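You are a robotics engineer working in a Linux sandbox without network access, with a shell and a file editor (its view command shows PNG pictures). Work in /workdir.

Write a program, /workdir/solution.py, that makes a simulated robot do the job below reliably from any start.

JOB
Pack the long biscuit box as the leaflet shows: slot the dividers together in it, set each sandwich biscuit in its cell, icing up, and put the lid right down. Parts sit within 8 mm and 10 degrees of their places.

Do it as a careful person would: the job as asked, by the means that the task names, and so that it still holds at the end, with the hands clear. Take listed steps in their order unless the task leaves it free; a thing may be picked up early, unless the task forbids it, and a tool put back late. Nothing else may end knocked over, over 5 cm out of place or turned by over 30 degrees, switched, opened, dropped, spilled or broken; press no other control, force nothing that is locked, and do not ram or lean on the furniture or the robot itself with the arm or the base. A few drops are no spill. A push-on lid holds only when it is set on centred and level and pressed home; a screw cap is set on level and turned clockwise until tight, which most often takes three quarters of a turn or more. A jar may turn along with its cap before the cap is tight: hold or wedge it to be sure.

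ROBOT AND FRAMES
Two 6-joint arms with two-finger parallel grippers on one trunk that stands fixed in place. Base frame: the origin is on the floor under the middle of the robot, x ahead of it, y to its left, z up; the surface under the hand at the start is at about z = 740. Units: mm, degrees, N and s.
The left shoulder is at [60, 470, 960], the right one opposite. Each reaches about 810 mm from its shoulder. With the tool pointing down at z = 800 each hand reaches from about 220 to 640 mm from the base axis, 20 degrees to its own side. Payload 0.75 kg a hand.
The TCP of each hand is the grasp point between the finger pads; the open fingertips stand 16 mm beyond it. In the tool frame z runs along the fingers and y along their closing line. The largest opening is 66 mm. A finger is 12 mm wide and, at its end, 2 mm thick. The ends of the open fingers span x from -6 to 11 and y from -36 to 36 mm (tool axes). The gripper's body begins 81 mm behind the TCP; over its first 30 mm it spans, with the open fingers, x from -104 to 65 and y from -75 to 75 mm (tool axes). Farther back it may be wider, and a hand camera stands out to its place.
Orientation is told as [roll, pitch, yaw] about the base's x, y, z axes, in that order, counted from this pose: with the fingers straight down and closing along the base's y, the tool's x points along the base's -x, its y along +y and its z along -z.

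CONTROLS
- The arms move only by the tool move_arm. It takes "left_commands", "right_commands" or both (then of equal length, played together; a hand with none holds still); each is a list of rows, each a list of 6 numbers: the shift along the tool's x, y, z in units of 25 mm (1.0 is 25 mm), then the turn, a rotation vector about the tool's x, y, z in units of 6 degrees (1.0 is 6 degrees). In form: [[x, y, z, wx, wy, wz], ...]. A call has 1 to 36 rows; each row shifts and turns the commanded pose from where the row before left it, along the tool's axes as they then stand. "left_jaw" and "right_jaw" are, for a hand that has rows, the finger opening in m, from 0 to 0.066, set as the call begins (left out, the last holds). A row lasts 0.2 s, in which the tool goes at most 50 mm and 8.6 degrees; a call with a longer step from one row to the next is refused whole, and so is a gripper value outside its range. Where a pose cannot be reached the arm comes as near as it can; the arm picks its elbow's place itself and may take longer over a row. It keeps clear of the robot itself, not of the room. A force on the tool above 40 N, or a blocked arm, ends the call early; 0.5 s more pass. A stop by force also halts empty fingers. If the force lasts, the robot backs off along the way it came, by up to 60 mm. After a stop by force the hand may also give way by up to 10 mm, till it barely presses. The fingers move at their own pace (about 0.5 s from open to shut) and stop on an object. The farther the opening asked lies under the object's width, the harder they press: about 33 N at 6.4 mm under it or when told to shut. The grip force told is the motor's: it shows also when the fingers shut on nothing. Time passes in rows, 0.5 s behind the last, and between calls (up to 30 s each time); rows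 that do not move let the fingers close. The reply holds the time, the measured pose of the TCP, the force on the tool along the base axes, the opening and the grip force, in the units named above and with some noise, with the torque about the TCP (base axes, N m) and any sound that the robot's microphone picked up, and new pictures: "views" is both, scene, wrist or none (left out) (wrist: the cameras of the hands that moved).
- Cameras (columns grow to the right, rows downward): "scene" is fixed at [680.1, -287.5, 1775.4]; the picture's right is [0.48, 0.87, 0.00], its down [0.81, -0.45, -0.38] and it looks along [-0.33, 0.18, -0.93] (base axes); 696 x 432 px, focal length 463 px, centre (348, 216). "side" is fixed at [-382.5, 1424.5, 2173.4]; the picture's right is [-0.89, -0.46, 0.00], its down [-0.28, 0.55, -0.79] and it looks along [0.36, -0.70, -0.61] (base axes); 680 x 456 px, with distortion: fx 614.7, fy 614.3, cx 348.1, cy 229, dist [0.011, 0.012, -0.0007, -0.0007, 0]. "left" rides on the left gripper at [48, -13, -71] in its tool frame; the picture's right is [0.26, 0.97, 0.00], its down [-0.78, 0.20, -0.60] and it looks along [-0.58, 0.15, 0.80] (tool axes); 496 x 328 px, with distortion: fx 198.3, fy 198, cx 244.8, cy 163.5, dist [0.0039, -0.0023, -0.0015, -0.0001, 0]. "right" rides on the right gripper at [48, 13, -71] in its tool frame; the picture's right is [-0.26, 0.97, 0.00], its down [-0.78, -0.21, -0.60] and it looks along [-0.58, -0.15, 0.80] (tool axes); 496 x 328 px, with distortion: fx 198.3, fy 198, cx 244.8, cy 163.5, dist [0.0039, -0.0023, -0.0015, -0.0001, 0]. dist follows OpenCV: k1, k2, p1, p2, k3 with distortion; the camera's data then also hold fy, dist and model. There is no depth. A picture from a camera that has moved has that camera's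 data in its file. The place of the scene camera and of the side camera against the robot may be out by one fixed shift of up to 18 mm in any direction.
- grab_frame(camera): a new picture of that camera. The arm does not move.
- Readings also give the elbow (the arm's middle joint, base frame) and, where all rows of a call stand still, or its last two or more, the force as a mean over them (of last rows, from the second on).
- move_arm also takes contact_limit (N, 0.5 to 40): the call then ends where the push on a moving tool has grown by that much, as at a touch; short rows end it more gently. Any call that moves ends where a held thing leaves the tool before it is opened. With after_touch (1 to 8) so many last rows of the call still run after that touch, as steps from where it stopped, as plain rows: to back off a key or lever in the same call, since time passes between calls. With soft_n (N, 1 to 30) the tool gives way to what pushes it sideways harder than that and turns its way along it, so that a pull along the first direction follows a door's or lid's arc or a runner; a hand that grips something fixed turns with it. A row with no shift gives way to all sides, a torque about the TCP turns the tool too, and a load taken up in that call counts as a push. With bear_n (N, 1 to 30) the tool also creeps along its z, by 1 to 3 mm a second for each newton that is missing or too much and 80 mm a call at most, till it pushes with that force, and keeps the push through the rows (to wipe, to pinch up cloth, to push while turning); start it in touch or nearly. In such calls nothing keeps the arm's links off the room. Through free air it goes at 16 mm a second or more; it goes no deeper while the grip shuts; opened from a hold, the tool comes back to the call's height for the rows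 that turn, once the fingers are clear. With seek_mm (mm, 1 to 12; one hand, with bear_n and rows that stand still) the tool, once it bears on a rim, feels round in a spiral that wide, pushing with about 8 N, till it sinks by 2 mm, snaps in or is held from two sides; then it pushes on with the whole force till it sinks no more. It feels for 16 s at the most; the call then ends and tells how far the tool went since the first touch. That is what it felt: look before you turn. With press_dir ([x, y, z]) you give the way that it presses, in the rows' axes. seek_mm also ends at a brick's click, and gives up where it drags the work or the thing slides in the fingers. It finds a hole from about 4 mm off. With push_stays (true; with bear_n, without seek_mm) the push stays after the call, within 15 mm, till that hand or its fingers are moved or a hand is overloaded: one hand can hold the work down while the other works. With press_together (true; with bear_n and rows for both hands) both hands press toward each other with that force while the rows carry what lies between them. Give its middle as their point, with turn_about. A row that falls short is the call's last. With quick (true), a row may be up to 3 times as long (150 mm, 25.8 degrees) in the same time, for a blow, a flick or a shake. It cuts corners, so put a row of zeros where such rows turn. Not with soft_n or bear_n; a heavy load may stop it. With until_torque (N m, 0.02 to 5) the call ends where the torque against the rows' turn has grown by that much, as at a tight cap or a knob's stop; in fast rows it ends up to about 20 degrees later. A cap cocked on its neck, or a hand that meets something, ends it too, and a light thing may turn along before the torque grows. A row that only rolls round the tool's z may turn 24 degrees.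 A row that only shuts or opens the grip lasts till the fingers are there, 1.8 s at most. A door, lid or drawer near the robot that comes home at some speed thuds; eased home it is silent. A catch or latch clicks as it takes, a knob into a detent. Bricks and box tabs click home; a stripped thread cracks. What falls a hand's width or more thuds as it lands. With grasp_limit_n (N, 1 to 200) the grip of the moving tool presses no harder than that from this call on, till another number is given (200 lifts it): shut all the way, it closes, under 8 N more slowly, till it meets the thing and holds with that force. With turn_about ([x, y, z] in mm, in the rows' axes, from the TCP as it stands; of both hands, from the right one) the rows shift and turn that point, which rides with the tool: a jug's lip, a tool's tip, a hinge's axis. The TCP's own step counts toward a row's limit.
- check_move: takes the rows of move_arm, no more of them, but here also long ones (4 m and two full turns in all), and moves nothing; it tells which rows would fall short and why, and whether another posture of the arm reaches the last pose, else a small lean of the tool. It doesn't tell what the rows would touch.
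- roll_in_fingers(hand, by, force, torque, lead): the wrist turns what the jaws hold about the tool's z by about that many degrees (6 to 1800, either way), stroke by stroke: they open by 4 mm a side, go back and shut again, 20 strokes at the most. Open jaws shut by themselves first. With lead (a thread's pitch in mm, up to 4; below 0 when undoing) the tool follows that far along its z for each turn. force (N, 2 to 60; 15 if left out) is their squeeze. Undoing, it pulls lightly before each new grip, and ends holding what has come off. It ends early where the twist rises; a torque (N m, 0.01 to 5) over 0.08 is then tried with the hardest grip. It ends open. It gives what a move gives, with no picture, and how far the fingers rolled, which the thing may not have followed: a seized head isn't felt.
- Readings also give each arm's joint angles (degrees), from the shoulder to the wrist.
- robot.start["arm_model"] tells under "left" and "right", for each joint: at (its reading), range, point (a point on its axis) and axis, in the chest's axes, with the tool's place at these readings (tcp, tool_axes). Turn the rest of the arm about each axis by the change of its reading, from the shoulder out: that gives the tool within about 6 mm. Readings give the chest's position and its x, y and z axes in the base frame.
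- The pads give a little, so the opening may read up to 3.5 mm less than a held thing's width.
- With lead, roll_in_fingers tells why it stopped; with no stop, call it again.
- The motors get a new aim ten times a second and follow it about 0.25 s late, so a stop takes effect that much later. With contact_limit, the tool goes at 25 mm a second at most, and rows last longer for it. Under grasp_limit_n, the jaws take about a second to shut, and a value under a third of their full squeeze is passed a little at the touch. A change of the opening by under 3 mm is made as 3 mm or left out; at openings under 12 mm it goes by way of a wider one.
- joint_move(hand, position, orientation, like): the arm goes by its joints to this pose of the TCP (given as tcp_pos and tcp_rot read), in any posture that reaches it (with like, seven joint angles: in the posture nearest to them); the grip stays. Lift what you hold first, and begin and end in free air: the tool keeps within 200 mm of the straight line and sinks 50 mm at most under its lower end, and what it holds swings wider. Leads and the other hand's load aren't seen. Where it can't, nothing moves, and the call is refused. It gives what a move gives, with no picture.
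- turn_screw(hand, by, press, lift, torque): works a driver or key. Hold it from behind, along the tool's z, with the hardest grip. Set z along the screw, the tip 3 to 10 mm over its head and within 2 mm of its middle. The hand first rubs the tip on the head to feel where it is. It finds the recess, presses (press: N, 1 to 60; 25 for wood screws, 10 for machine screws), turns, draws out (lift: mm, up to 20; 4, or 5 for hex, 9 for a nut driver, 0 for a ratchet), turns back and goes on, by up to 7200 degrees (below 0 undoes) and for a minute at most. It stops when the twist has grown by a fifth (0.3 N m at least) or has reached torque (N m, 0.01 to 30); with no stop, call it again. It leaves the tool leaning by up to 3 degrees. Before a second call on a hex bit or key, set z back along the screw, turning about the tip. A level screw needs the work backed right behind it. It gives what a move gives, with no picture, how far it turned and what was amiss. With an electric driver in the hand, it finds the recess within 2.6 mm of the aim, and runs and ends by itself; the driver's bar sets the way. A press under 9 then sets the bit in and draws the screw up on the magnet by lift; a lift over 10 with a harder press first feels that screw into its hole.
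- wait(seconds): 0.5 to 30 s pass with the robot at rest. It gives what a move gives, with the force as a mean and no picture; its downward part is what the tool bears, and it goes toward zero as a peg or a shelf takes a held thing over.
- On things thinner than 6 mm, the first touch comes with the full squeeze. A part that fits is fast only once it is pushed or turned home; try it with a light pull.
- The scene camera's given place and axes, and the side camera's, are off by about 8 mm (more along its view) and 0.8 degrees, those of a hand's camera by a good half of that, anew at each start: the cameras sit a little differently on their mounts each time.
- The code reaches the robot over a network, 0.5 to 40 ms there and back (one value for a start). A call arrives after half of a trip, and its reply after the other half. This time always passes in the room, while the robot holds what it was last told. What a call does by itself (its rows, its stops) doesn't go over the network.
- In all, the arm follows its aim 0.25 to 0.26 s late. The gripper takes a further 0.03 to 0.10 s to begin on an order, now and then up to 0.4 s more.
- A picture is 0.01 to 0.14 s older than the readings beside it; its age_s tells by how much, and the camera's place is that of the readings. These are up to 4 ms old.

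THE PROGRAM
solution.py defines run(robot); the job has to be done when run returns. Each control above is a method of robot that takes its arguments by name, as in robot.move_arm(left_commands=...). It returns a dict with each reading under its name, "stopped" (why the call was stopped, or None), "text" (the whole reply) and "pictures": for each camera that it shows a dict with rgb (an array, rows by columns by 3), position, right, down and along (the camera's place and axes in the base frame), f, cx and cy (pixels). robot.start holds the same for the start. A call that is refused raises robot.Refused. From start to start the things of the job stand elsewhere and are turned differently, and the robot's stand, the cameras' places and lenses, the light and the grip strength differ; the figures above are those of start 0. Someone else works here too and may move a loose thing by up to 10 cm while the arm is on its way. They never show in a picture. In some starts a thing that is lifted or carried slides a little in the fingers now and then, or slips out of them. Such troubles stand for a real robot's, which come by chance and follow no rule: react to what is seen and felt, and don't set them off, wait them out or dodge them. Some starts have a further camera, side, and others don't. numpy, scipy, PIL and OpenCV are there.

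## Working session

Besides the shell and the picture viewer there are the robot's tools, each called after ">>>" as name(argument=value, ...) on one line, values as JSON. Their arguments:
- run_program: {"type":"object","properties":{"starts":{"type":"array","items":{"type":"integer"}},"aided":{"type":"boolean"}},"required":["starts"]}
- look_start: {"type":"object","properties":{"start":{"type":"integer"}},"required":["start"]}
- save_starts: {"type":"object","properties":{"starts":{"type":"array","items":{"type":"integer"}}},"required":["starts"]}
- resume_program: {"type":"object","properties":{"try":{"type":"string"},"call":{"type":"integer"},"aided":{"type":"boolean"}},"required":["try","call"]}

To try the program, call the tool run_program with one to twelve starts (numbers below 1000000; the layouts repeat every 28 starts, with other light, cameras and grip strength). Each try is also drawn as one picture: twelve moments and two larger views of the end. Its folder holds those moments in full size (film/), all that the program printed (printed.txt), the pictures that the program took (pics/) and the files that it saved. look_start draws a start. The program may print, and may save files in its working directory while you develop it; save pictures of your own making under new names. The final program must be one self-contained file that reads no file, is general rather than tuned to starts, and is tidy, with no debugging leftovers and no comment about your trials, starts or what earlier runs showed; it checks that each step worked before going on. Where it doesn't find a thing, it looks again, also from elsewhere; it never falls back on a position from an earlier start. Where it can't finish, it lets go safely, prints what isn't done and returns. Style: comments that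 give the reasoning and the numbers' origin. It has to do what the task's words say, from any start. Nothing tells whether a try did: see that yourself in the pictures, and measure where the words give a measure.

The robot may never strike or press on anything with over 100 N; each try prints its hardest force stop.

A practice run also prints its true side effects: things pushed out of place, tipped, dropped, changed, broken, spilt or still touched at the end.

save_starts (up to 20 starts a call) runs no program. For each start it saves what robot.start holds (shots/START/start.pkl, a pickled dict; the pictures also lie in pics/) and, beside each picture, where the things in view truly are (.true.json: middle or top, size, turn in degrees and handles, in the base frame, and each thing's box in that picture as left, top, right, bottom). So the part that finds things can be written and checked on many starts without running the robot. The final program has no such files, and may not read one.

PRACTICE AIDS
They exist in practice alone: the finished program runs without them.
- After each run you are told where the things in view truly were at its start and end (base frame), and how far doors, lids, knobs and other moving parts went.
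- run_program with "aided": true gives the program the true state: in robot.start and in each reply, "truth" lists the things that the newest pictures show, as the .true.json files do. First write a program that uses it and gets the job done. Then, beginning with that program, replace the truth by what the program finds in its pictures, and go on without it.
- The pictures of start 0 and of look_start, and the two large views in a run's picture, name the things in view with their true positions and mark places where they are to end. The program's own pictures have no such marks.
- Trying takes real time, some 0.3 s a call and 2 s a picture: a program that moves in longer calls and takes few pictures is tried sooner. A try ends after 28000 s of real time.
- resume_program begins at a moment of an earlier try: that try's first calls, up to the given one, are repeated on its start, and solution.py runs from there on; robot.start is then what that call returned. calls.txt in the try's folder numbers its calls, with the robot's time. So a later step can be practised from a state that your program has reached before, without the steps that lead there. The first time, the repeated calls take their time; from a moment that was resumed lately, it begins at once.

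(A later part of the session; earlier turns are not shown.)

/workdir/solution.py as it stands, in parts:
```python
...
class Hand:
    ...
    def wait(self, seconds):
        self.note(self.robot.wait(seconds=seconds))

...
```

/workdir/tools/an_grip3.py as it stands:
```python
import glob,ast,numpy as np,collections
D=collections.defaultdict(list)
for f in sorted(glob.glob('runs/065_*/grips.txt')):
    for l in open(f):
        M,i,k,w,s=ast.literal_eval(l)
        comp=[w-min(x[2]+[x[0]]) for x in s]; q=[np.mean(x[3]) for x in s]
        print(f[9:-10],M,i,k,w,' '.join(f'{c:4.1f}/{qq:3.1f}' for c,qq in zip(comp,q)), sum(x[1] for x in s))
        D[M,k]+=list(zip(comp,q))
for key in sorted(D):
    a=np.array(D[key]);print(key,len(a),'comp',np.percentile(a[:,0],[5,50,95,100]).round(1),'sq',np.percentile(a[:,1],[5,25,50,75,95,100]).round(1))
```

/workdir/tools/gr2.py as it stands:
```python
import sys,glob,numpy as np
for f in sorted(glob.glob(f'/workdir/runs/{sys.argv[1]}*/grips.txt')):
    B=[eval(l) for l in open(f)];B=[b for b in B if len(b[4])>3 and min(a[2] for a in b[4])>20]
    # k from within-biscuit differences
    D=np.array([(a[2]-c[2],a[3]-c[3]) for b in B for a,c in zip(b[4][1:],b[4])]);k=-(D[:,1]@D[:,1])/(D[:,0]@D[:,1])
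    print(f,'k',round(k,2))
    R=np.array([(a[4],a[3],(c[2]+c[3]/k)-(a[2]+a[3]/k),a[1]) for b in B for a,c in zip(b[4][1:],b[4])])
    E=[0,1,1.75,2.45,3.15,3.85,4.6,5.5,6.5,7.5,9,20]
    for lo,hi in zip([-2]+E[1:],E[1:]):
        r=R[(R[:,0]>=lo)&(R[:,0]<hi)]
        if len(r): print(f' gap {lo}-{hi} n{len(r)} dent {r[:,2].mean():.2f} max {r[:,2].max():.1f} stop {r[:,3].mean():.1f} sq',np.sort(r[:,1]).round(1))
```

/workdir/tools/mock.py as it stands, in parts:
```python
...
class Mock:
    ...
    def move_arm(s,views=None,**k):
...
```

```bash
cd /workdir && cp final_074.py solution.py; for f in runs/065_start118/grips.txt runs/065_start92/grips.txt; do grep "^('D'" $f | cut -c1-900; done; python3 tools/an_grip3.py | tail -14
```

```text
('D', 3, 'h', 34.5, [[31.0, False, [30.2, 30.2, 30.2], [3.3, 3.5, 3.1]], [33.6, False, [33.6, 33.6, 33.6], [0.8, 0.9, 0.9]], [31.0, False, [30.5, 30.5, 30.5], [3.5, 3.4, 3.5]], [32.2, False, [29.3, 29.5, 29.5], [3.7, 3.8, 3.1]], [32.9, False, [32.9, 32.9, 32.9], [0.9, 0.8, 1.3]], [29.8, False, [29.8, 29.8, 29.8], [3.6, 3.4, 3.7]], [33.1, False, [33.1, 33.1, 33.1], [0.7, 1.0, 1.2]], [33.4, False, [33.4, 33.4, 33.4], [0.6, 0.6, 1.2]], [33.6, False, [33.6, 33.6, 33.6], [1.0, 0.7, 0.3]], [33.1, False, [33.1, 33.1, 33.1], [0.7, 1.1, 1.0]], [33.4, False, [33.4, 33.4, 33.4], [1.2, 0.5, 0.9]], [33.6, False, [33.6, 33.6, 33.6], [0.5, 0.0, 0.5]]])
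('D', 4, 'f', 34.5, [[30.5, False, [29.8, 29.8, 29.8], [3.3, 4.1, 3.8]], [30.0, False, [30.0, 30.0, 30.0], [3.1, 3.5, 3.4]], [33.6, False, [33.6, 33.6, 33.6], [1.1, 1.0, 1.2]], [29.5, False, [30.0, 30.0, 30.0], [3.0, 3.2, 3.5]], [34.3, False, [29.8, 29.8, 29.8], [3.5, 2.9, 3.4]], [30.0, False, [30.2, 30.2, 30.2], [2.6, 3.3, 3.0]], [31.2, False, [29.3, 29.5, 29.5], [3.1, 3.3, 3.7]], [29.0, False, [28.8, 29.0, 29.3], [3.1, 3.5, 3.9]], [29.3, False, [29.5, 29.5, 29.5], [2.9, 3.5, 2.6]], [32.9, False, [32.9, 32.9, 32.9], [0.9, 0.9, 1.1]], [33.1, False, [33.1, 33.1, 33.1], [1.2, 0.3, 0.9]], [28.8, False, [29.3, 29.3, 29.3], [3.4, 3.8, 3.6]]])
('D', 3, 'h', 34.5, [[31.4, False, [29.4, 29.6, 29.6], [3.7, 3.8, 3.0]], [29.6, False, [29.8, 29.8, 29.8], [3.0, 3.2, 3.3]], [34.0, False, [28.3, 29.1, 29.3], [4.1, 3.9, 3.1]], [33.6, False, [33.4, 33.4, 33.4], [0.7, 0.9, 0.7]], [33.8, False, [28.7, 29.4, 29.4], [1.5, 3.9, 3.1]], [33.6, False, [33.6, 33.6, 33.6], [0.6, 0.7, 1.2]], [32.9, False, [32.9, 32.9, 32.9], [1.0, 1.2, 0.9]], [32.7, False, [29.6, 29.6, 29.6], [3.6, 3.3, 3.3]], [33.1, False, [33.1, 33.1, 33.1], [0.8, 0.4, 1.1]], [33.2, False, [33.2, 33.2, 33.2], [0.6, 0.1, 0.4]], [29.8, False, [30.0, 30.0, 30.0], [2.9, 2.7, 2.9]], [33.2, False, [33.2, 33.2, 33.2], [0.8, 1.1, 1.1]]])
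('D', 4, 'f', 34.5, [[30.8, False, [29.4, 29.4, 29.4], [3.6, 3.8, 3.6]], [32.9, False, [32.9, 32.9, 32.9], [0.7, 0.9, 0.5]], [32.7, False, [29.4, 29.4, 29.4], [3.7, 3.0, 3.1]], [32.9, False, [32.9, 32.9, 32.9], [0.9, 1.8, 1.2]], [33.1, False, [33.1, 33.1, 33.1], [0.7, 0.8, 0.4]], [33.2, False, [33.2, 33.2, 33.2], [0.7, 0.7, 0.5]], [30.6, False, [30.2, 30.2, 30.2], [2.7, 2.7, 2.4]], [29.3, False, [29.6, 29.6, 29.6], [3.0, 3.2, 3.0]], [31.0, False, [30.0, 30.0, 30.0], [2.7, 3.2, 2.2]], [33.2, False, [33.2, 33.2, 33.2], [0.5, 0.9, 1.1]], [28.1, False, [28.9, 28.9, 28.9], [3.5, 3.5, 3.4]], [33.1, False, [28.3, 28.5, 28.3], [3.7, 4.1, 3.6]]])
start92 C 2 r 36.6  4.1/2.6  6.6/4.2  7.0/4.2  6.2/3.0  6.4/3.2  5.8/3.1  6.6/3.8  6.6/3.6  7.5/4.4  8.5/4.6  7.9/3.8  8.3/4.1 0
start92 A 7 r 36.6  4.7/2.8  6.2/4.1  6.4/3.9  6.6/4.6  8.1/4.6  9.2/4.4  9.8/4.5  9.4/4.0  9.2/4.0 10.0/4.6  6.8/1.3  9.8/4.5 0
('A', 'f') 72 comp [2.9 5.3 7.1 7.4] sq [1.7 3.3 4.  4.3 5.  5.1]
('A', 'h') 72 comp [2.6 5.4 8.2 9. ] sq [1.5 2.6 3.7 4.3 4.7 5.1]
('A', 'r') 24 comp [ 4.8  6.6  9.8 10. ] sq [2.8 3.6 4.1 4.5 4.7 4.9]
('B', 'f') 72 comp [3.  5.2 6.8 6.9] sq [1.5 3.  3.8 4.2 4.7 5. ]
('B', 'h') 72 comp [2.9 5.4 7.9 8.3] sq [2.  2.8 3.8 4.3 4.7 4.9]
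('B', 'r') 48 comp [3.3 5.2 7.2 8.4] sq [1.9 3.  4.  4.4 4.9 6. ]
('C', 'f') 72 comp [3.5 4.8 6.8 7.5] sq [2.4 3.2 3.5 4.4 5.1 5.7]
('C', 'h') 72 comp [3.9 5.2 7.2 7.5] sq [2.6 3.2 4.2 4.7 5.1 5.5]
('C', 'r') 24 comp [5.6 6.6 8.2 8.5] sq [3.  3.6 4.2 4.6 5.  5.2]
('D', 'f') 72 comp [1.  3.1 6.1 6.4] sq [0.6 0.9 1.5 3.3 3.7 3.9]
('D', 'h') 72 comp [0.7 2.7 5.3 6.2] sq [0.6 1.  2.4 3.3 3.8 4. ]
('D', 'r') 48 comp [1.1 2.9 5.5 5.9] sq [0.6 0.9 1.7 3.2 3.7 3.9]
```

```bash
cd /workdir && cat > probe.py <<'EOF'
def run(robot):
    def show(r):
        return f"{r['right_opening']}/{r['right_grip_force']}"
    def jaw(o, **k):
        return robot.move_arm(right_commands=[[0]*6]*2, right_jaw=o/1000, **k)
    jaw(50, grasp_limit_n=200)
    for k in range(10):
        line = []
        for o in (35.2, 32.1, 29.0):
            r = jaw(o); line.append(show(r) + ("!" if r["stopped"] else ""))
        for i in range(3):
            line.append(show(robot.wait(seconds=0.5)))
        print(" ".join(line))
        jaw(50)
EOF
cp probe.py solution.py
```

```text
(no output)
```

>>> resume_program(try="074_start264", call=574)

```text
start 264: the program ran to its end; ended at 1030 s after 71 calls; force stops 0; side effects: gb heart3 broken; picture: runs/080_start264/film.png
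truly, at the start (base frame, mm): long biscuit box middle [381.0, -140.0, 757.0], turned -85.0 degrees; long divider middle [355.0, -490.0, 759.0], turned -75.0 degrees; short divider middle [462.0, -385.0, 759.0], turned 15.0 degrees; short divider middle [474.0, -433.0, 759.0], turned 15.0 degrees; short divider middle [487.0, -481.0, 759.0], turned 15.0 degrees; short divider middle [500.0, -530.0, 759.0], turned 15.0 degrees; heart sandwich biscuit middle [388.0, 78.0, 754.0], turned -96.0 degrees; flower sandwich biscuit middle [337.0, 216.0, 754.0], turned -96.0 degrees; round sandwich biscuit middle [526.0, 129.0, 754.0], turned -96.0 degrees; heart sandwich biscuit middle [402.0, 209.0, 754.0], turned -96.0 degrees; flower sandwich biscuit middle [453.0, 71.0, 754.0], turned -96.0 degrees; flower sandwich biscuit middle [329.0, 151.0, 754.0], turned -96.0 degrees; heart sandwich biscuit middle [468.0, 202.0, 754.0], turned -96.0 degrees; round sandwich biscuit middle [519.0, 63.0, 754.0], turned -96.0 degrees; flower sandwich biscuit middle [395.0, 143.0, 754.0], turned -96.0 degrees; heart sandwich biscuit middle [322.0, 85.0, 754.0], turned -96.0 degrees
truly, at the end (base frame, mm): long biscuit box middle [381.0, -140.0, 757.0], turned -85.0 degrees; long divider middle [382.0, -140.0, 757.0], turned 95.0 degrees; short divider middle [384.0, -166.0, 757.0], turned 5.0 degrees; short divider middle [388.0, -217.0, 757.0], turned 5.0 degrees; short divider middle [380.0, -114.0, 757.0], turned 5.0 degrees; short divider middle [375.0, -62.0, 757.0], turned 5.0 degrees; heart sandwich biscuit middle [411.0, -191.0, 754.0], turned -85.0 degrees; flower sandwich biscuit middle [416.0, -241.0, 754.0], turned -85.0 degrees; round sandwich biscuit middle [406.0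, -141.0, 754.0], turned -85.0 degrees; heart sandwich biscuit middle [273.0, 3.0, 750.0], turned -64.0 degrees; flower sandwich biscuit middle [400.0, -87.0, 754.0], turned -85.0 degrees; flower sandwich biscuit middle [347.0, -37.0, 754.0], turned -80.0 degrees; heart sandwich biscuit middle [351.0, -88.0, 754.0], turned -86.0 degrees; round sandwich biscuit middle [355.0, -142.0, 754.0], turned -84.0 degrees; flower sandwich biscuit middle [360.0, -195.0, 754.0], turned -84.0 degrees; heart sandwich biscuit middle [397.0, -38.0, 754.0], turned -85.0 degrees
35.0/0.1 31.3/1.0! 27.9/4.7! 27.9/5.1 27.9/4.8 27.9/4.7
34.7/0.0 32.0/0.4! 23.5/12.8! 28.9/0.6 28.9/0.5 28.9/0.3
35.0/0.1 32.0/0.0 27.5/2.2 30.3/0.0 30.3/0.0 30.3/0.0
35.4/0.2 32.3/0.0 27.5/2.3 27.2/1.2 27.2/1.4 27.2/1.2
35.4/0.0 32.3/0.1 27.5/2.6 30.3/0.0 30.3/0.0 30.3/0.1
35.4/0.1 32.3/0.0 27.5/2.3 27.2/1.5 27.2/1.1 27.2/1.5
35.4/0.0 32.3/0.1 27.5/2.2 27.2/0.9 27.2/1.5 27.2/1.3
35.4/0.1 32.3/0.0 27.5/1.6 27.2/1.1 27.2/1.1 27.2/1.4
35.4/0.1 32.3/0.0 27.5/2.0 27.2/1.7 27.2/1.7 27.2/2.1
35.4/0.1 32.3/0.0 27.5/2.5 30.3/0.1 30.3/0.1 30.3/0.0
```

```bash
cd /workdir && cp final_074.py solution.py
```

```text
(no output)
```

```bash
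cd /workdir && cat > probe.py <<'EOF'
def run(robot):
    s = robot.start
    print({k: s[k] for k in s if k.startswith("left") and k.endswith(("opening", "grip_force", "tcp_pos", "tcp_rot"))})
    def show(r):
        return f"{r['left_opening']}/{r['left_grip_force']}"
    print(show(robot.wait(seconds=0.5)))
    for k in range(5):
        robot.move_arm(left_commands=[[0]*6]*2, left_jaw=0.05)
        line = [show(robot.move_arm(left_commands=[[0]*6]*2, left_jaw=0.0, grasp_limit_n=1.0))]
        line += [show(robot.wait(seconds=t)) for t in (1, .5, .5)]
        print(" ".join(line))
EOF
cp probe.py solution.py
```

```text
(no output)
```

>>> resume_program(try="074_start264", call=556)

```text
start 264: the program ran to its end; ended at 963 s after 26 calls; force stops 0; side effects: gb heart3 is still touched; picture: runs/081_start264/film.png
truly, at the start (base frame, mm): long biscuit box middle [381.0, -140.0, 757.0], turned -85.0 degrees; long divider middle [355.0, -490.0, 759.0], turned -75.0 degrees; short divider middle [462.0, -385.0, 759.0], turned 15.0 degrees; short divider middle [474.0, -433.0, 759.0], turned 15.0 degrees; short divider middle [487.0, -481.0, 759.0], turned 15.0 degrees; short divider middle [500.0, -530.0, 759.0], turned 15.0 degrees; heart sandwich biscuit middle [388.0, 78.0, 754.0], turned -96.0 degrees; flower sandwich biscuit middle [337.0, 216.0, 754.0], turned -96.0 degrees; round sandwich biscuit middle [526.0, 129.0, 754.0], turned -96.0 degrees; heart sandwich biscuit middle [402.0, 209.0, 754.0], turned -96.0 degrees; flower sandwich biscuit middle [453.0, 71.0, 754.0], turned -96.0 degrees; flower sandwich biscuit middle [329.0, 151.0, 754.0], turned -96.0 degrees; heart sandwich biscuit middle [468.0, 202.0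, 754.0], turned -96.0 degrees; round sandwich biscuit middle [519.0, 63.0, 754.0], turned -96.0 degrees; flower sandwich biscuit middle [395.0, 143.0, 754.0], turned -96.0 degrees; heart sandwich biscuit middle [322.0, 85.0, 754.0], turned -96.0 degrees
truly, at the end (base frame, mm): long biscuit box middle [381.0, -140.0, 757.0], turned -85.0 degrees; long divider middle [382.0, -140.0, 757.0], turned 95.0 degrees; short divider middle [384.0, -166.0, 757.0], turned 5.0 degrees; short divider middle [388.0, -217.0, 757.0], turned 5.0 degrees; short divider middle [380.0, -114.0, 757.0], turned 5.0 degrees; short divider middle [375.0, -62.0, 757.0], turned 5.0 degrees; heart sandwich biscuit middle [411.0, -191.0, 754.0], turned -85.0 degrees; flower sandwich biscuit middle [416.0, -241.0, 754.0], turned -85.0 degrees; round sandwich biscuit middle [406.0, -141.0, 754.0], turned -85.0 degrees; heart sandwich biscuit middle [404.0, 206.0, 754.0], turned -96.0 degrees; flower sandwich biscuit middle [400.0, -87.0, 754.0], turned -85.0 degrees; flower sandwich biscuit middle [347.0, -37.0, 754.0], turned -80.0 degrees; heart sandwich biscuit middle [351.0, -88.0, 754.0], turned -86.0 degrees; round sandwich biscuit middle [355.0, -142.0, 754.0], turned -84.0 degrees; flower sandwich biscuit middle [360.0, -195.0, 754.0], turned -84.0 degrees; heart sandwich biscuit middle [397.0, -38.0, 754.0], turned -85.0 degrees
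{'left_tcp_pos': [409.8, 212.6, 771.6], 'left_tcp_rot': [4.0, 2.3, -54.6], 'left_opening': 28.9, 'left_grip_force': 3.3}
28.9/3.8
28.6/8.0 29.2/3.7 29.2/3.0 29.2/3.7
31.6/1.4 31.6/1.3 31.6/0.6 31.6/1.6
29.9/5.8 28.9/3.4 28.9/3.2 28.9/3.3
28.9/2.1 29.6/2.9 29.6/2.8 29.6/2.5
29.9/0.1 28.2/3.9 28.6/3.5 28.6/3.4
```

>>> resume_program(try="074_start264", call=551)

```text
start 264: the program ran to its end; ended at 954 s after 26 calls; force stops 0; side effects: gb heart3 broken; gb heart3 is still touched; picture: runs/082_start264/film.png
truly, at the start (base frame, mm): long biscuit box middle [381.0, -140.0, 757.0], turned -85.0 degrees; long divider middle [355.0, -490.0, 759.0], turned -75.0 degrees; short divider middle [462.0, -385.0, 759.0], turned 15.0 degrees; short divider middle [474.0, -433.0, 759.0], turned 15.0 degrees; short divider middle [487.0, -481.0, 759.0], turned 15.0 degrees; short divider middle [500.0, -530.0, 759.0], turned 15.0 degrees; heart sandwich biscuit middle [388.0, 78.0, 754.0], turned -96.0 degrees; flower sandwich biscuit middle [337.0, 216.0, 754.0], turned -96.0 degrees; round sandwich biscuit middle [526.0, 129.0, 754.0], turned -96.0 degrees; heart sandwich biscuit middle [402.0, 209.0, 754.0], turned -96.0 degrees; flower sandwich biscuit middle [453.0, 71.0, 754.0], turned -96.0 degrees; flower sandwich biscuit middle [329.0, 151.0, 754.0], turned -96.0 degrees; heart sandwich biscuit middle [468.0, 202.0, 754.0], turned -96.0 degrees; round sandwich biscuit middle [519.0, 63.0, 754.0], turned -96.0 degrees; flower sandwich biscuit middle [395.0, 143.0, 754.0], turned -96.0 degrees; heart sandwich biscuit middle [322.0, 85.0, 754.0], turned -96.0 degrees
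truly, at the end (base frame, mm): long biscuit box middle [381.0, -140.0, 757.0], turned -85.0 degrees; long divider middle [382.0, -140.0, 757.0], turned 95.0 degrees; short divider middle [384.0, -166.0, 757.0], turned 5.0 degrees; short divider middle [388.0, -217.0, 757.0], turned 5.0 degrees; short divider middle [380.0, -114.0, 757.0], turned 5.0 degrees; short divider middle [375.0, -62.0, 757.0], turned 5.0 degrees; heart sandwich biscuit middle [411.0, -191.0, 754.0], turned -85.0 degrees; flower sandwich biscuit middle [416.0, -241.0, 754.0], turned -85.0 degrees; round sandwich biscuit middle [406.0, -141.0, 754.0], turned -85.0 degrees; heart sandwich biscuit middle [402.0, 208.0, 754.0], turned -96.0 degrees; flower sandwich biscuit middle [400.0, -87.0, 754.0], turned -85.0 degrees; flower sandwich biscuit middle [347.0, -37.0, 754.0], turned -80.0 degrees; heart sandwich biscuit middle [351.0, -88.0, 754.0], turned -86.0 degrees; round sandwich biscuit middle [355.0, -142.0, 754.0], turned -84.0 degrees; flower sandwich biscuit middle [360.0, -195.0, 754.0], turned -84.0 degrees; heart sandwich biscuit middle [397.0, -38.0, 754.0], turned -85.0 degrees
{'left_tcp_pos': [409.5, 212.5, 771.9], 'left_tcp_rot': [4.0, 2.4, -54.4], 'left_opening': 33.7, 'left_grip_force': 0.6}
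33.7/1.0
30.9/6.9 28.6/3.8 26.9/6.8 26.9/4.6
31.3/1.2 31.3/0.6 31.3/0.6 31.3/0.3
31.3/0.8 31.3/1.1 31.3/0.4 31.3/0.6
31.6/0.8 27.5/9.3 26.9/3.4 27.5/4.1
31.6/0.7 26.9/3.0 27.5/3.9 27.5/3.0
```

```bash
cd /workdir && cp final_074.py solution.py
```

```text
(no output)
```

```bash
cd /workdir && ls runs/*/grips.txt | tr '\n' ' '; echo; for r in 056 057 058; do python3 tools/gr2.py $r 2>&1 | cut -c1-150 | head -60; done 2>&1 | head -90
```

```text
runs/034_start115/grips.txt runs/034_start92/grips.txt runs/034_start94/grips.txt runs/035_start115/grips.txt runs/035_start92/grips.txt runs/036_start92/grips.txt runs/039_start92/grips.txt runs/040_start92/grips.txt runs/041_start90/grips.txt runs/041_start92/grips.txt runs/045_start118/grips.txt runs/052_start92/grips.txt runs/053_start92/grips.txt runs/054_start118/grips.txt runs/054_start92/grips.txt runs/056_start118/grips.txt runs/056_start121/grips.txt runs/056_start126/grips.txt runs/056_start92/grips.txt runs/057_start118/grips.txt runs/057_start123/grips.txt runs/057_start92/grips.txt runs/058_start118/grips.txt runs/058_start123/grips.txt runs/058_start92/grips.txt runs/064_start118/grips.txt runs/064_start123/grips.txt runs/064_start134/grips.txt runs/064_start135/grips.txt runs/064_start210/grips.txt runs/064_start211/grips.txt runs/064_start90/grips.txt runs/064_start92/grips.txt runs/065_start118/grips.txt runs/065_start123/grips.txt runs/065_start134/grips.txt runs/065_start135/grips.txt runs/065_start211/grips.txt runs/065_start92/grips.txt runs/067_start118/grips.txt runs/067_start123/grips.txt runs/067_start211/grips.txt runs/067_start92/grips.txt 
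/workdir/runs/056_start118/grips.txt k 0.98
Traceback (most recent call last):
  File "/workdir/tools/gr2.py", line 7, in <module>
    R=np.array([(a[4],a[3],(c[2]+c[3]/k)-(a[2]+a[3]/k),a[1]) for b in B for a,c in zip(b[4][1:],b[4])])
                 ~^^^
IndexError: list index out of range
/workdir/runs/057_start118/grips.txt k 0.8
Traceback (most recent call last):
  File "/workdir/tools/gr2.py", line 7, in <module>
    R=np.array([(a[4],a[3],(c[2]+c[3]/k)-(a[2]+a[3]/k),a[1]) for b in B for a,c in zip(b[4][1:],b[4])])
                 ~^^^
IndexError: list index out of range
/workdir/runs/058_start118/grips.txt k 0.84
 gap -2-1 n8 dent 0.12 max 1.0 stop 0.0 sq [2.4 3.8 3.8 3.8 3.9 4.  4.2 4.4]
 gap 1-1.75 n11 dent -0.09 max 0.5 stop 0.0 sq [1.1 1.2 1.4 1.7 3.5 3.8 3.8 3.8 4.  4.  4.1]
 gap 1.75-2.45 n10 dent 0.24 max 1.3 stop 0.0 sq [1.4 2.8 3.8 3.9 4.  4.  4.1 4.2 4.3 4.3]
 gap 2.45-3.15 n8 dent 0.27 max 1.3 stop 0.0 sq [1.  1.4 2.7 3.6 3.7 3.8 3.9 4.1]
 gap 3.15-3.85 n9 dent 0.03 max 0.7 stop 0.0 sq [1.1 1.9 3.  3.6 3.8 3.9 4.  4.  4.1]
 gap 3.85-4.6 n9 dent 0.12 max 0.5 stop 0.0 sq [0.8 1.2 2.2 2.5 2.9 3.8 3.8 3.9 4.5]
 gap 4.6-5.5 n8 dent 0.01 max 0.5 stop 0.0 sq [1.1 3.2 3.6 3.6 3.8 3.8 3.9 4.2]
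 gap 5.5-6.5 n9 dent 0.23 max 0.9 stop 0.0 sq [2.8 2.9 3.1 3.7 3.8 3.8 4.  4.1 4.3]
 gap 6.5-7.5 n8 dent 0.30 max 0.8 stop 0.0 sq [2.  3.1 3.8 3.9 3.9 4.1 4.2 4.2]
 gap 7.5-9 n10 dent 0.20 max 1.1 stop 0.0 sq [2.6 2.7 3.2 3.5 3.7 3.9 4.  4.1 4.1 4.2]
 gap 9-20 n20 dent 0.05 max 1.4 stop 0.0 sq [1.2 2.5 2.6 3.3 3.4 3.4 3.6 3.6 3.7 3.8 3.8 4.  4.  4.  4.  4.  4.  4.1
 4.2 4.4]
/workdir/runs/058_start123/grips.txt k 0.83
 gap -2-1 n9 dent -0.05 max 1.0 stop 0.0 sq [1.4 1.5 1.6 2.  2.  2.  3.7 4.  4.5]
 gap 1-1.75 n7 dent -0.03 max 0.5 stop 0.0 sq [1.  1.  1.  1.2 1.5 2.  4.1]
 gap 1.75-2.45 n10 dent 0.12 max 1.1 stop 0.0 sq [3.  3.2 3.2 3.6 3.7 3.9 4.  4.  4.2 4.2]
 gap 2.45-3.15 n10 dent 0.17 max 1.3 stop 0.0 sq [1.4 2.7 3.  3.2 3.6 3.9 4.  4.  4.1 4.1]
 gap 3.15-3.85 n12 dent 0.13 max 0.6 stop 0.0 sq [1.5 2.3 2.4 3.5 3.8 3.9 4.  4.  4.  4.  4.1 4.1]
 gap 3.85-4.6 n9 dent 0.19 max 0.8 stop 0.0 sq [0.9 1.3 1.3 3.1 3.1 3.5 4.  4.1 4.2]
 gap 4.6-5.5 n6 dent 0.08 max 0.4 stop 0.0 sq [1.2 1.7 3.5 3.5 3.8 3.9]
 gap 5.5-6.5 n9 dent 0.13 max 0.9 stop 0.0 sq [3.2 3.8 3.8 3.8 3.8 4.  4.1 4.2 4.4]
 gap 6.5-7.5 n8 dent 0.16 max 0.7 stop 0.0 sq [0.9 1.1 1.7 3.1 3.3 3.8 4.1 4.3]
 gap 7.5-9 n10 dent 0.25 max 0.9 stop 0.0 sq [1.  2.4 2.7 3.4 3.7 3.7 3.8 3.8 4.1 4.3]
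 gap 9-20 n20 dent -0.06 max 0.5 stop 0.0 sq [1.1 1.2 1.2 1.3 1.7 2.8 3.  3.1 3.2 3.3 3.3 3.7 3.8 3.9 3.9 4.  4.1 4.1
 4.1 4.2]
/workdir/runs/058_start92/grips.txt k 0.86
 gap -2-1 n8 dent 0.12 max 0.5 stop 0.0 sq [1.  2.1 3.3 3.5 3.7 3.8 3.9 3.9]
 gap 1-1.75 n8 dent 0.01 max 0.6 stop 0.0 sq [1.2 1.5 2.2 3.3 3.4 3.8 3.8 4.2]
 gap 1.75-2.45 n14 dent -0.07 max 0.5 stop 0.0 sq [1.1 1.7 2.6 3.  3.2 3.6 3.7 3.8 3.8 3.8 4.  4.  4.2 4.2]
 gap 2.45-3.15 n5 dent 0.35 max 1.0 stop 0.0 sq [3.  3.6 3.8 3.8 3.9]
 gap 3.15-3.85 n7 dent 0.24 max 1.7 stop 0.0 sq [1.4 3.  3.2 3.6 3.7 3.7 4. ]
 gap 3.85-4.6 n7 dent 0.32 max 1.2 stop 0.0 sq [2.6 3.2 3.3 3.4 3.6 4.  4. ]
 gap 4.6-5.5 n8 dent 0.21 max 0.6 stop 0.0 sq [1.1 2.5 3.  3.  3.  3.6 4.2 4.2]
 gap 5.5-6.5 n8 dent 0.12 max 0.6 stop 0.0 sq [0.8 2.8 3.  3.4 3.6 3.7 3.8 3.8]
 gap 6.5-7.5 n6 dent -0.12 max 0.5 stop 0.0 sq [2.8 3.2 3.9 3.9 4.  4.2]
 gap 7.5-9 n10 dent -0.02 max 0.8 stop 0.0 sq [1.  1.6 3.4 3.4 3.5 3.5 3.6 3.7 3.9 4.2]
 gap 9-20 n18 dent 0.20 max 0.9 stop 0.0 sq [1.2 1.3 2.5 2.9 3.2 3.2 3.5 3.6 3.6 3.7 3.7 3.7 4.  4.  4.  4.  4.1 4.4]
```

```bash
cd /workdir && cat > /tmp/a.py <<'EOF'
import glob,ast,numpy as np,collections
for run in ('064','065'):
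  D=collections.defaultdict(list);E=collections.defaultdict(list)
  for f in sorted(glob.glob(f'runs/{run}_*/grips.txt')):
    for l in open(f):
        M,i,k,w,s=ast.literal_eval(l)
        if min(min(x[2]) for x in s)<20: continue
        z=np.array([x[2][-1]+np.mean(x[3][1:])/0.85 for x in s]); q=np.array([np.mean(x[3][1:]) for x in s])
        D[M]+=list(zip([w-min(x[2]+[x[0]]) for x in s],q))
        E[M].append((np.median(z[:2])-np.median(z[-3:]),(q>2.3).sum(),w-np.median(z[-3:])))
  for M in sorted(D):
    a=np.array(D[M]);e=np.array(E[M])
    print(run,M,len(a),'comp',np.percentile(a[:,0],[5,50,95,100]).round(1),'sq',np.percentile(a[:,1],[5,25,50,75,95,100]).round(1),'firm',(a[:,1]>2.3).mean().round(2),'dent',np.sort(e[:,0]).round(1),'per firm',(e[:,0].sum()/e[:,1].sum()).round(3))
EOF
python3 /tmp/a.py
```

```text
064 A 190 comp [2.4 4.9 7.2 9.2] sq [1.6 2.4 3.2 4.  4.7 5.2] firm 0.77 dent [-0.2 -0.1 -0.1 -0.1  0.   0.   0.1  0.1  0.2  0.2  0.2  0.5  0.5  0.5
  0.6  0.9  1.2  1.2  2.6] per firm 0.058
064 B 200 comp [3.7 4.4 5.1 8.1] sq [0.4 0.8 1.  1.3 2.4 5.8] firm 0.06 dent [-0.4 -0.2 -0.2  0.1  0.2  0.2  0.3  0.4  0.6  1.   1.3  1.5  1.5  1.8
  2.   2.1  2.4  2.9  3.1  3.1] per firm 2.137
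064 C 190 comp [2.3 3.5 5.3 9. ] sq [0.  0.3 0.8 1.3 2.4 6.2] firm 0.08 dent [-1.5 -0.8 -0.4 -0.4  0.2  0.3  0.3  1.1  1.3  1.3  1.4  1.9  1.9  2.
  2.   2.5  2.5  2.6  2.8] per firm 1.397
064 D 210 comp [ 2.2  5.1  6.2 10.8] sq [0.4 0.7 1.2 2.2 3.3 6.4] firm 0.24 dent [-0.3  0.   0.1  0.1  0.4  0.6  0.7  0.9  1.   1.8  1.9  2.1  2.9  3.1
  3.4  3.5  3.5  3.6  3.6  3.8  4.5] per firm 0.821
065 A 168 comp [ 2.8  5.5  8.4 10. ] sq [1.6 3.  3.8 4.3 4.9 5.1] firm 0.85 dent [0.1 0.4 0.7 0.7 0.8 1.2 1.2 1.3 1.3 1.5 1.6 1.8 2.5 3.3] per firm 0.13
065 B 192 comp [3.  5.3 7.3 8.4] sq [1.8 2.9 3.9 4.3 4.8 6.2] firm 0.84 dent [-0.4 -0.2 -0.2 -0.2  0.2  0.3  0.5  0.6  0.8  0.9  1.   1.   1.4  1.5
  1.9  2.8] per firm 0.075
065 C 168 comp [3.8 5.3 7.4 8.5] sq [2.6 3.2 4.1 4.5 5.2 5.6] firm 0.98 dent [-0.8 -0.6 -0.   0.   0.   0.4  0.4  0.6  1.3  1.3  1.4  1.5  1.8  2.1] per firm 0.058
065 D 192 comp [0.8 2.9 5.7 6.4] sq [0.5 1.  1.8 3.3 3.8 4.2] firm 0.46 dent [-0.5 -0.3 -0.3 -0.1  0.1  0.1  0.4  0.6  0.6  0.6  0.8  0.8  0.8  0.9
  1.   1. ] per firm 0.075
```

```bash
cd /workdir && rm -f probe.py && cp final_074.py solution.py && md5sum solution.py
```

```text
e4b7a686e6c9289ed4093bc90d8e10ea  solution.py
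```

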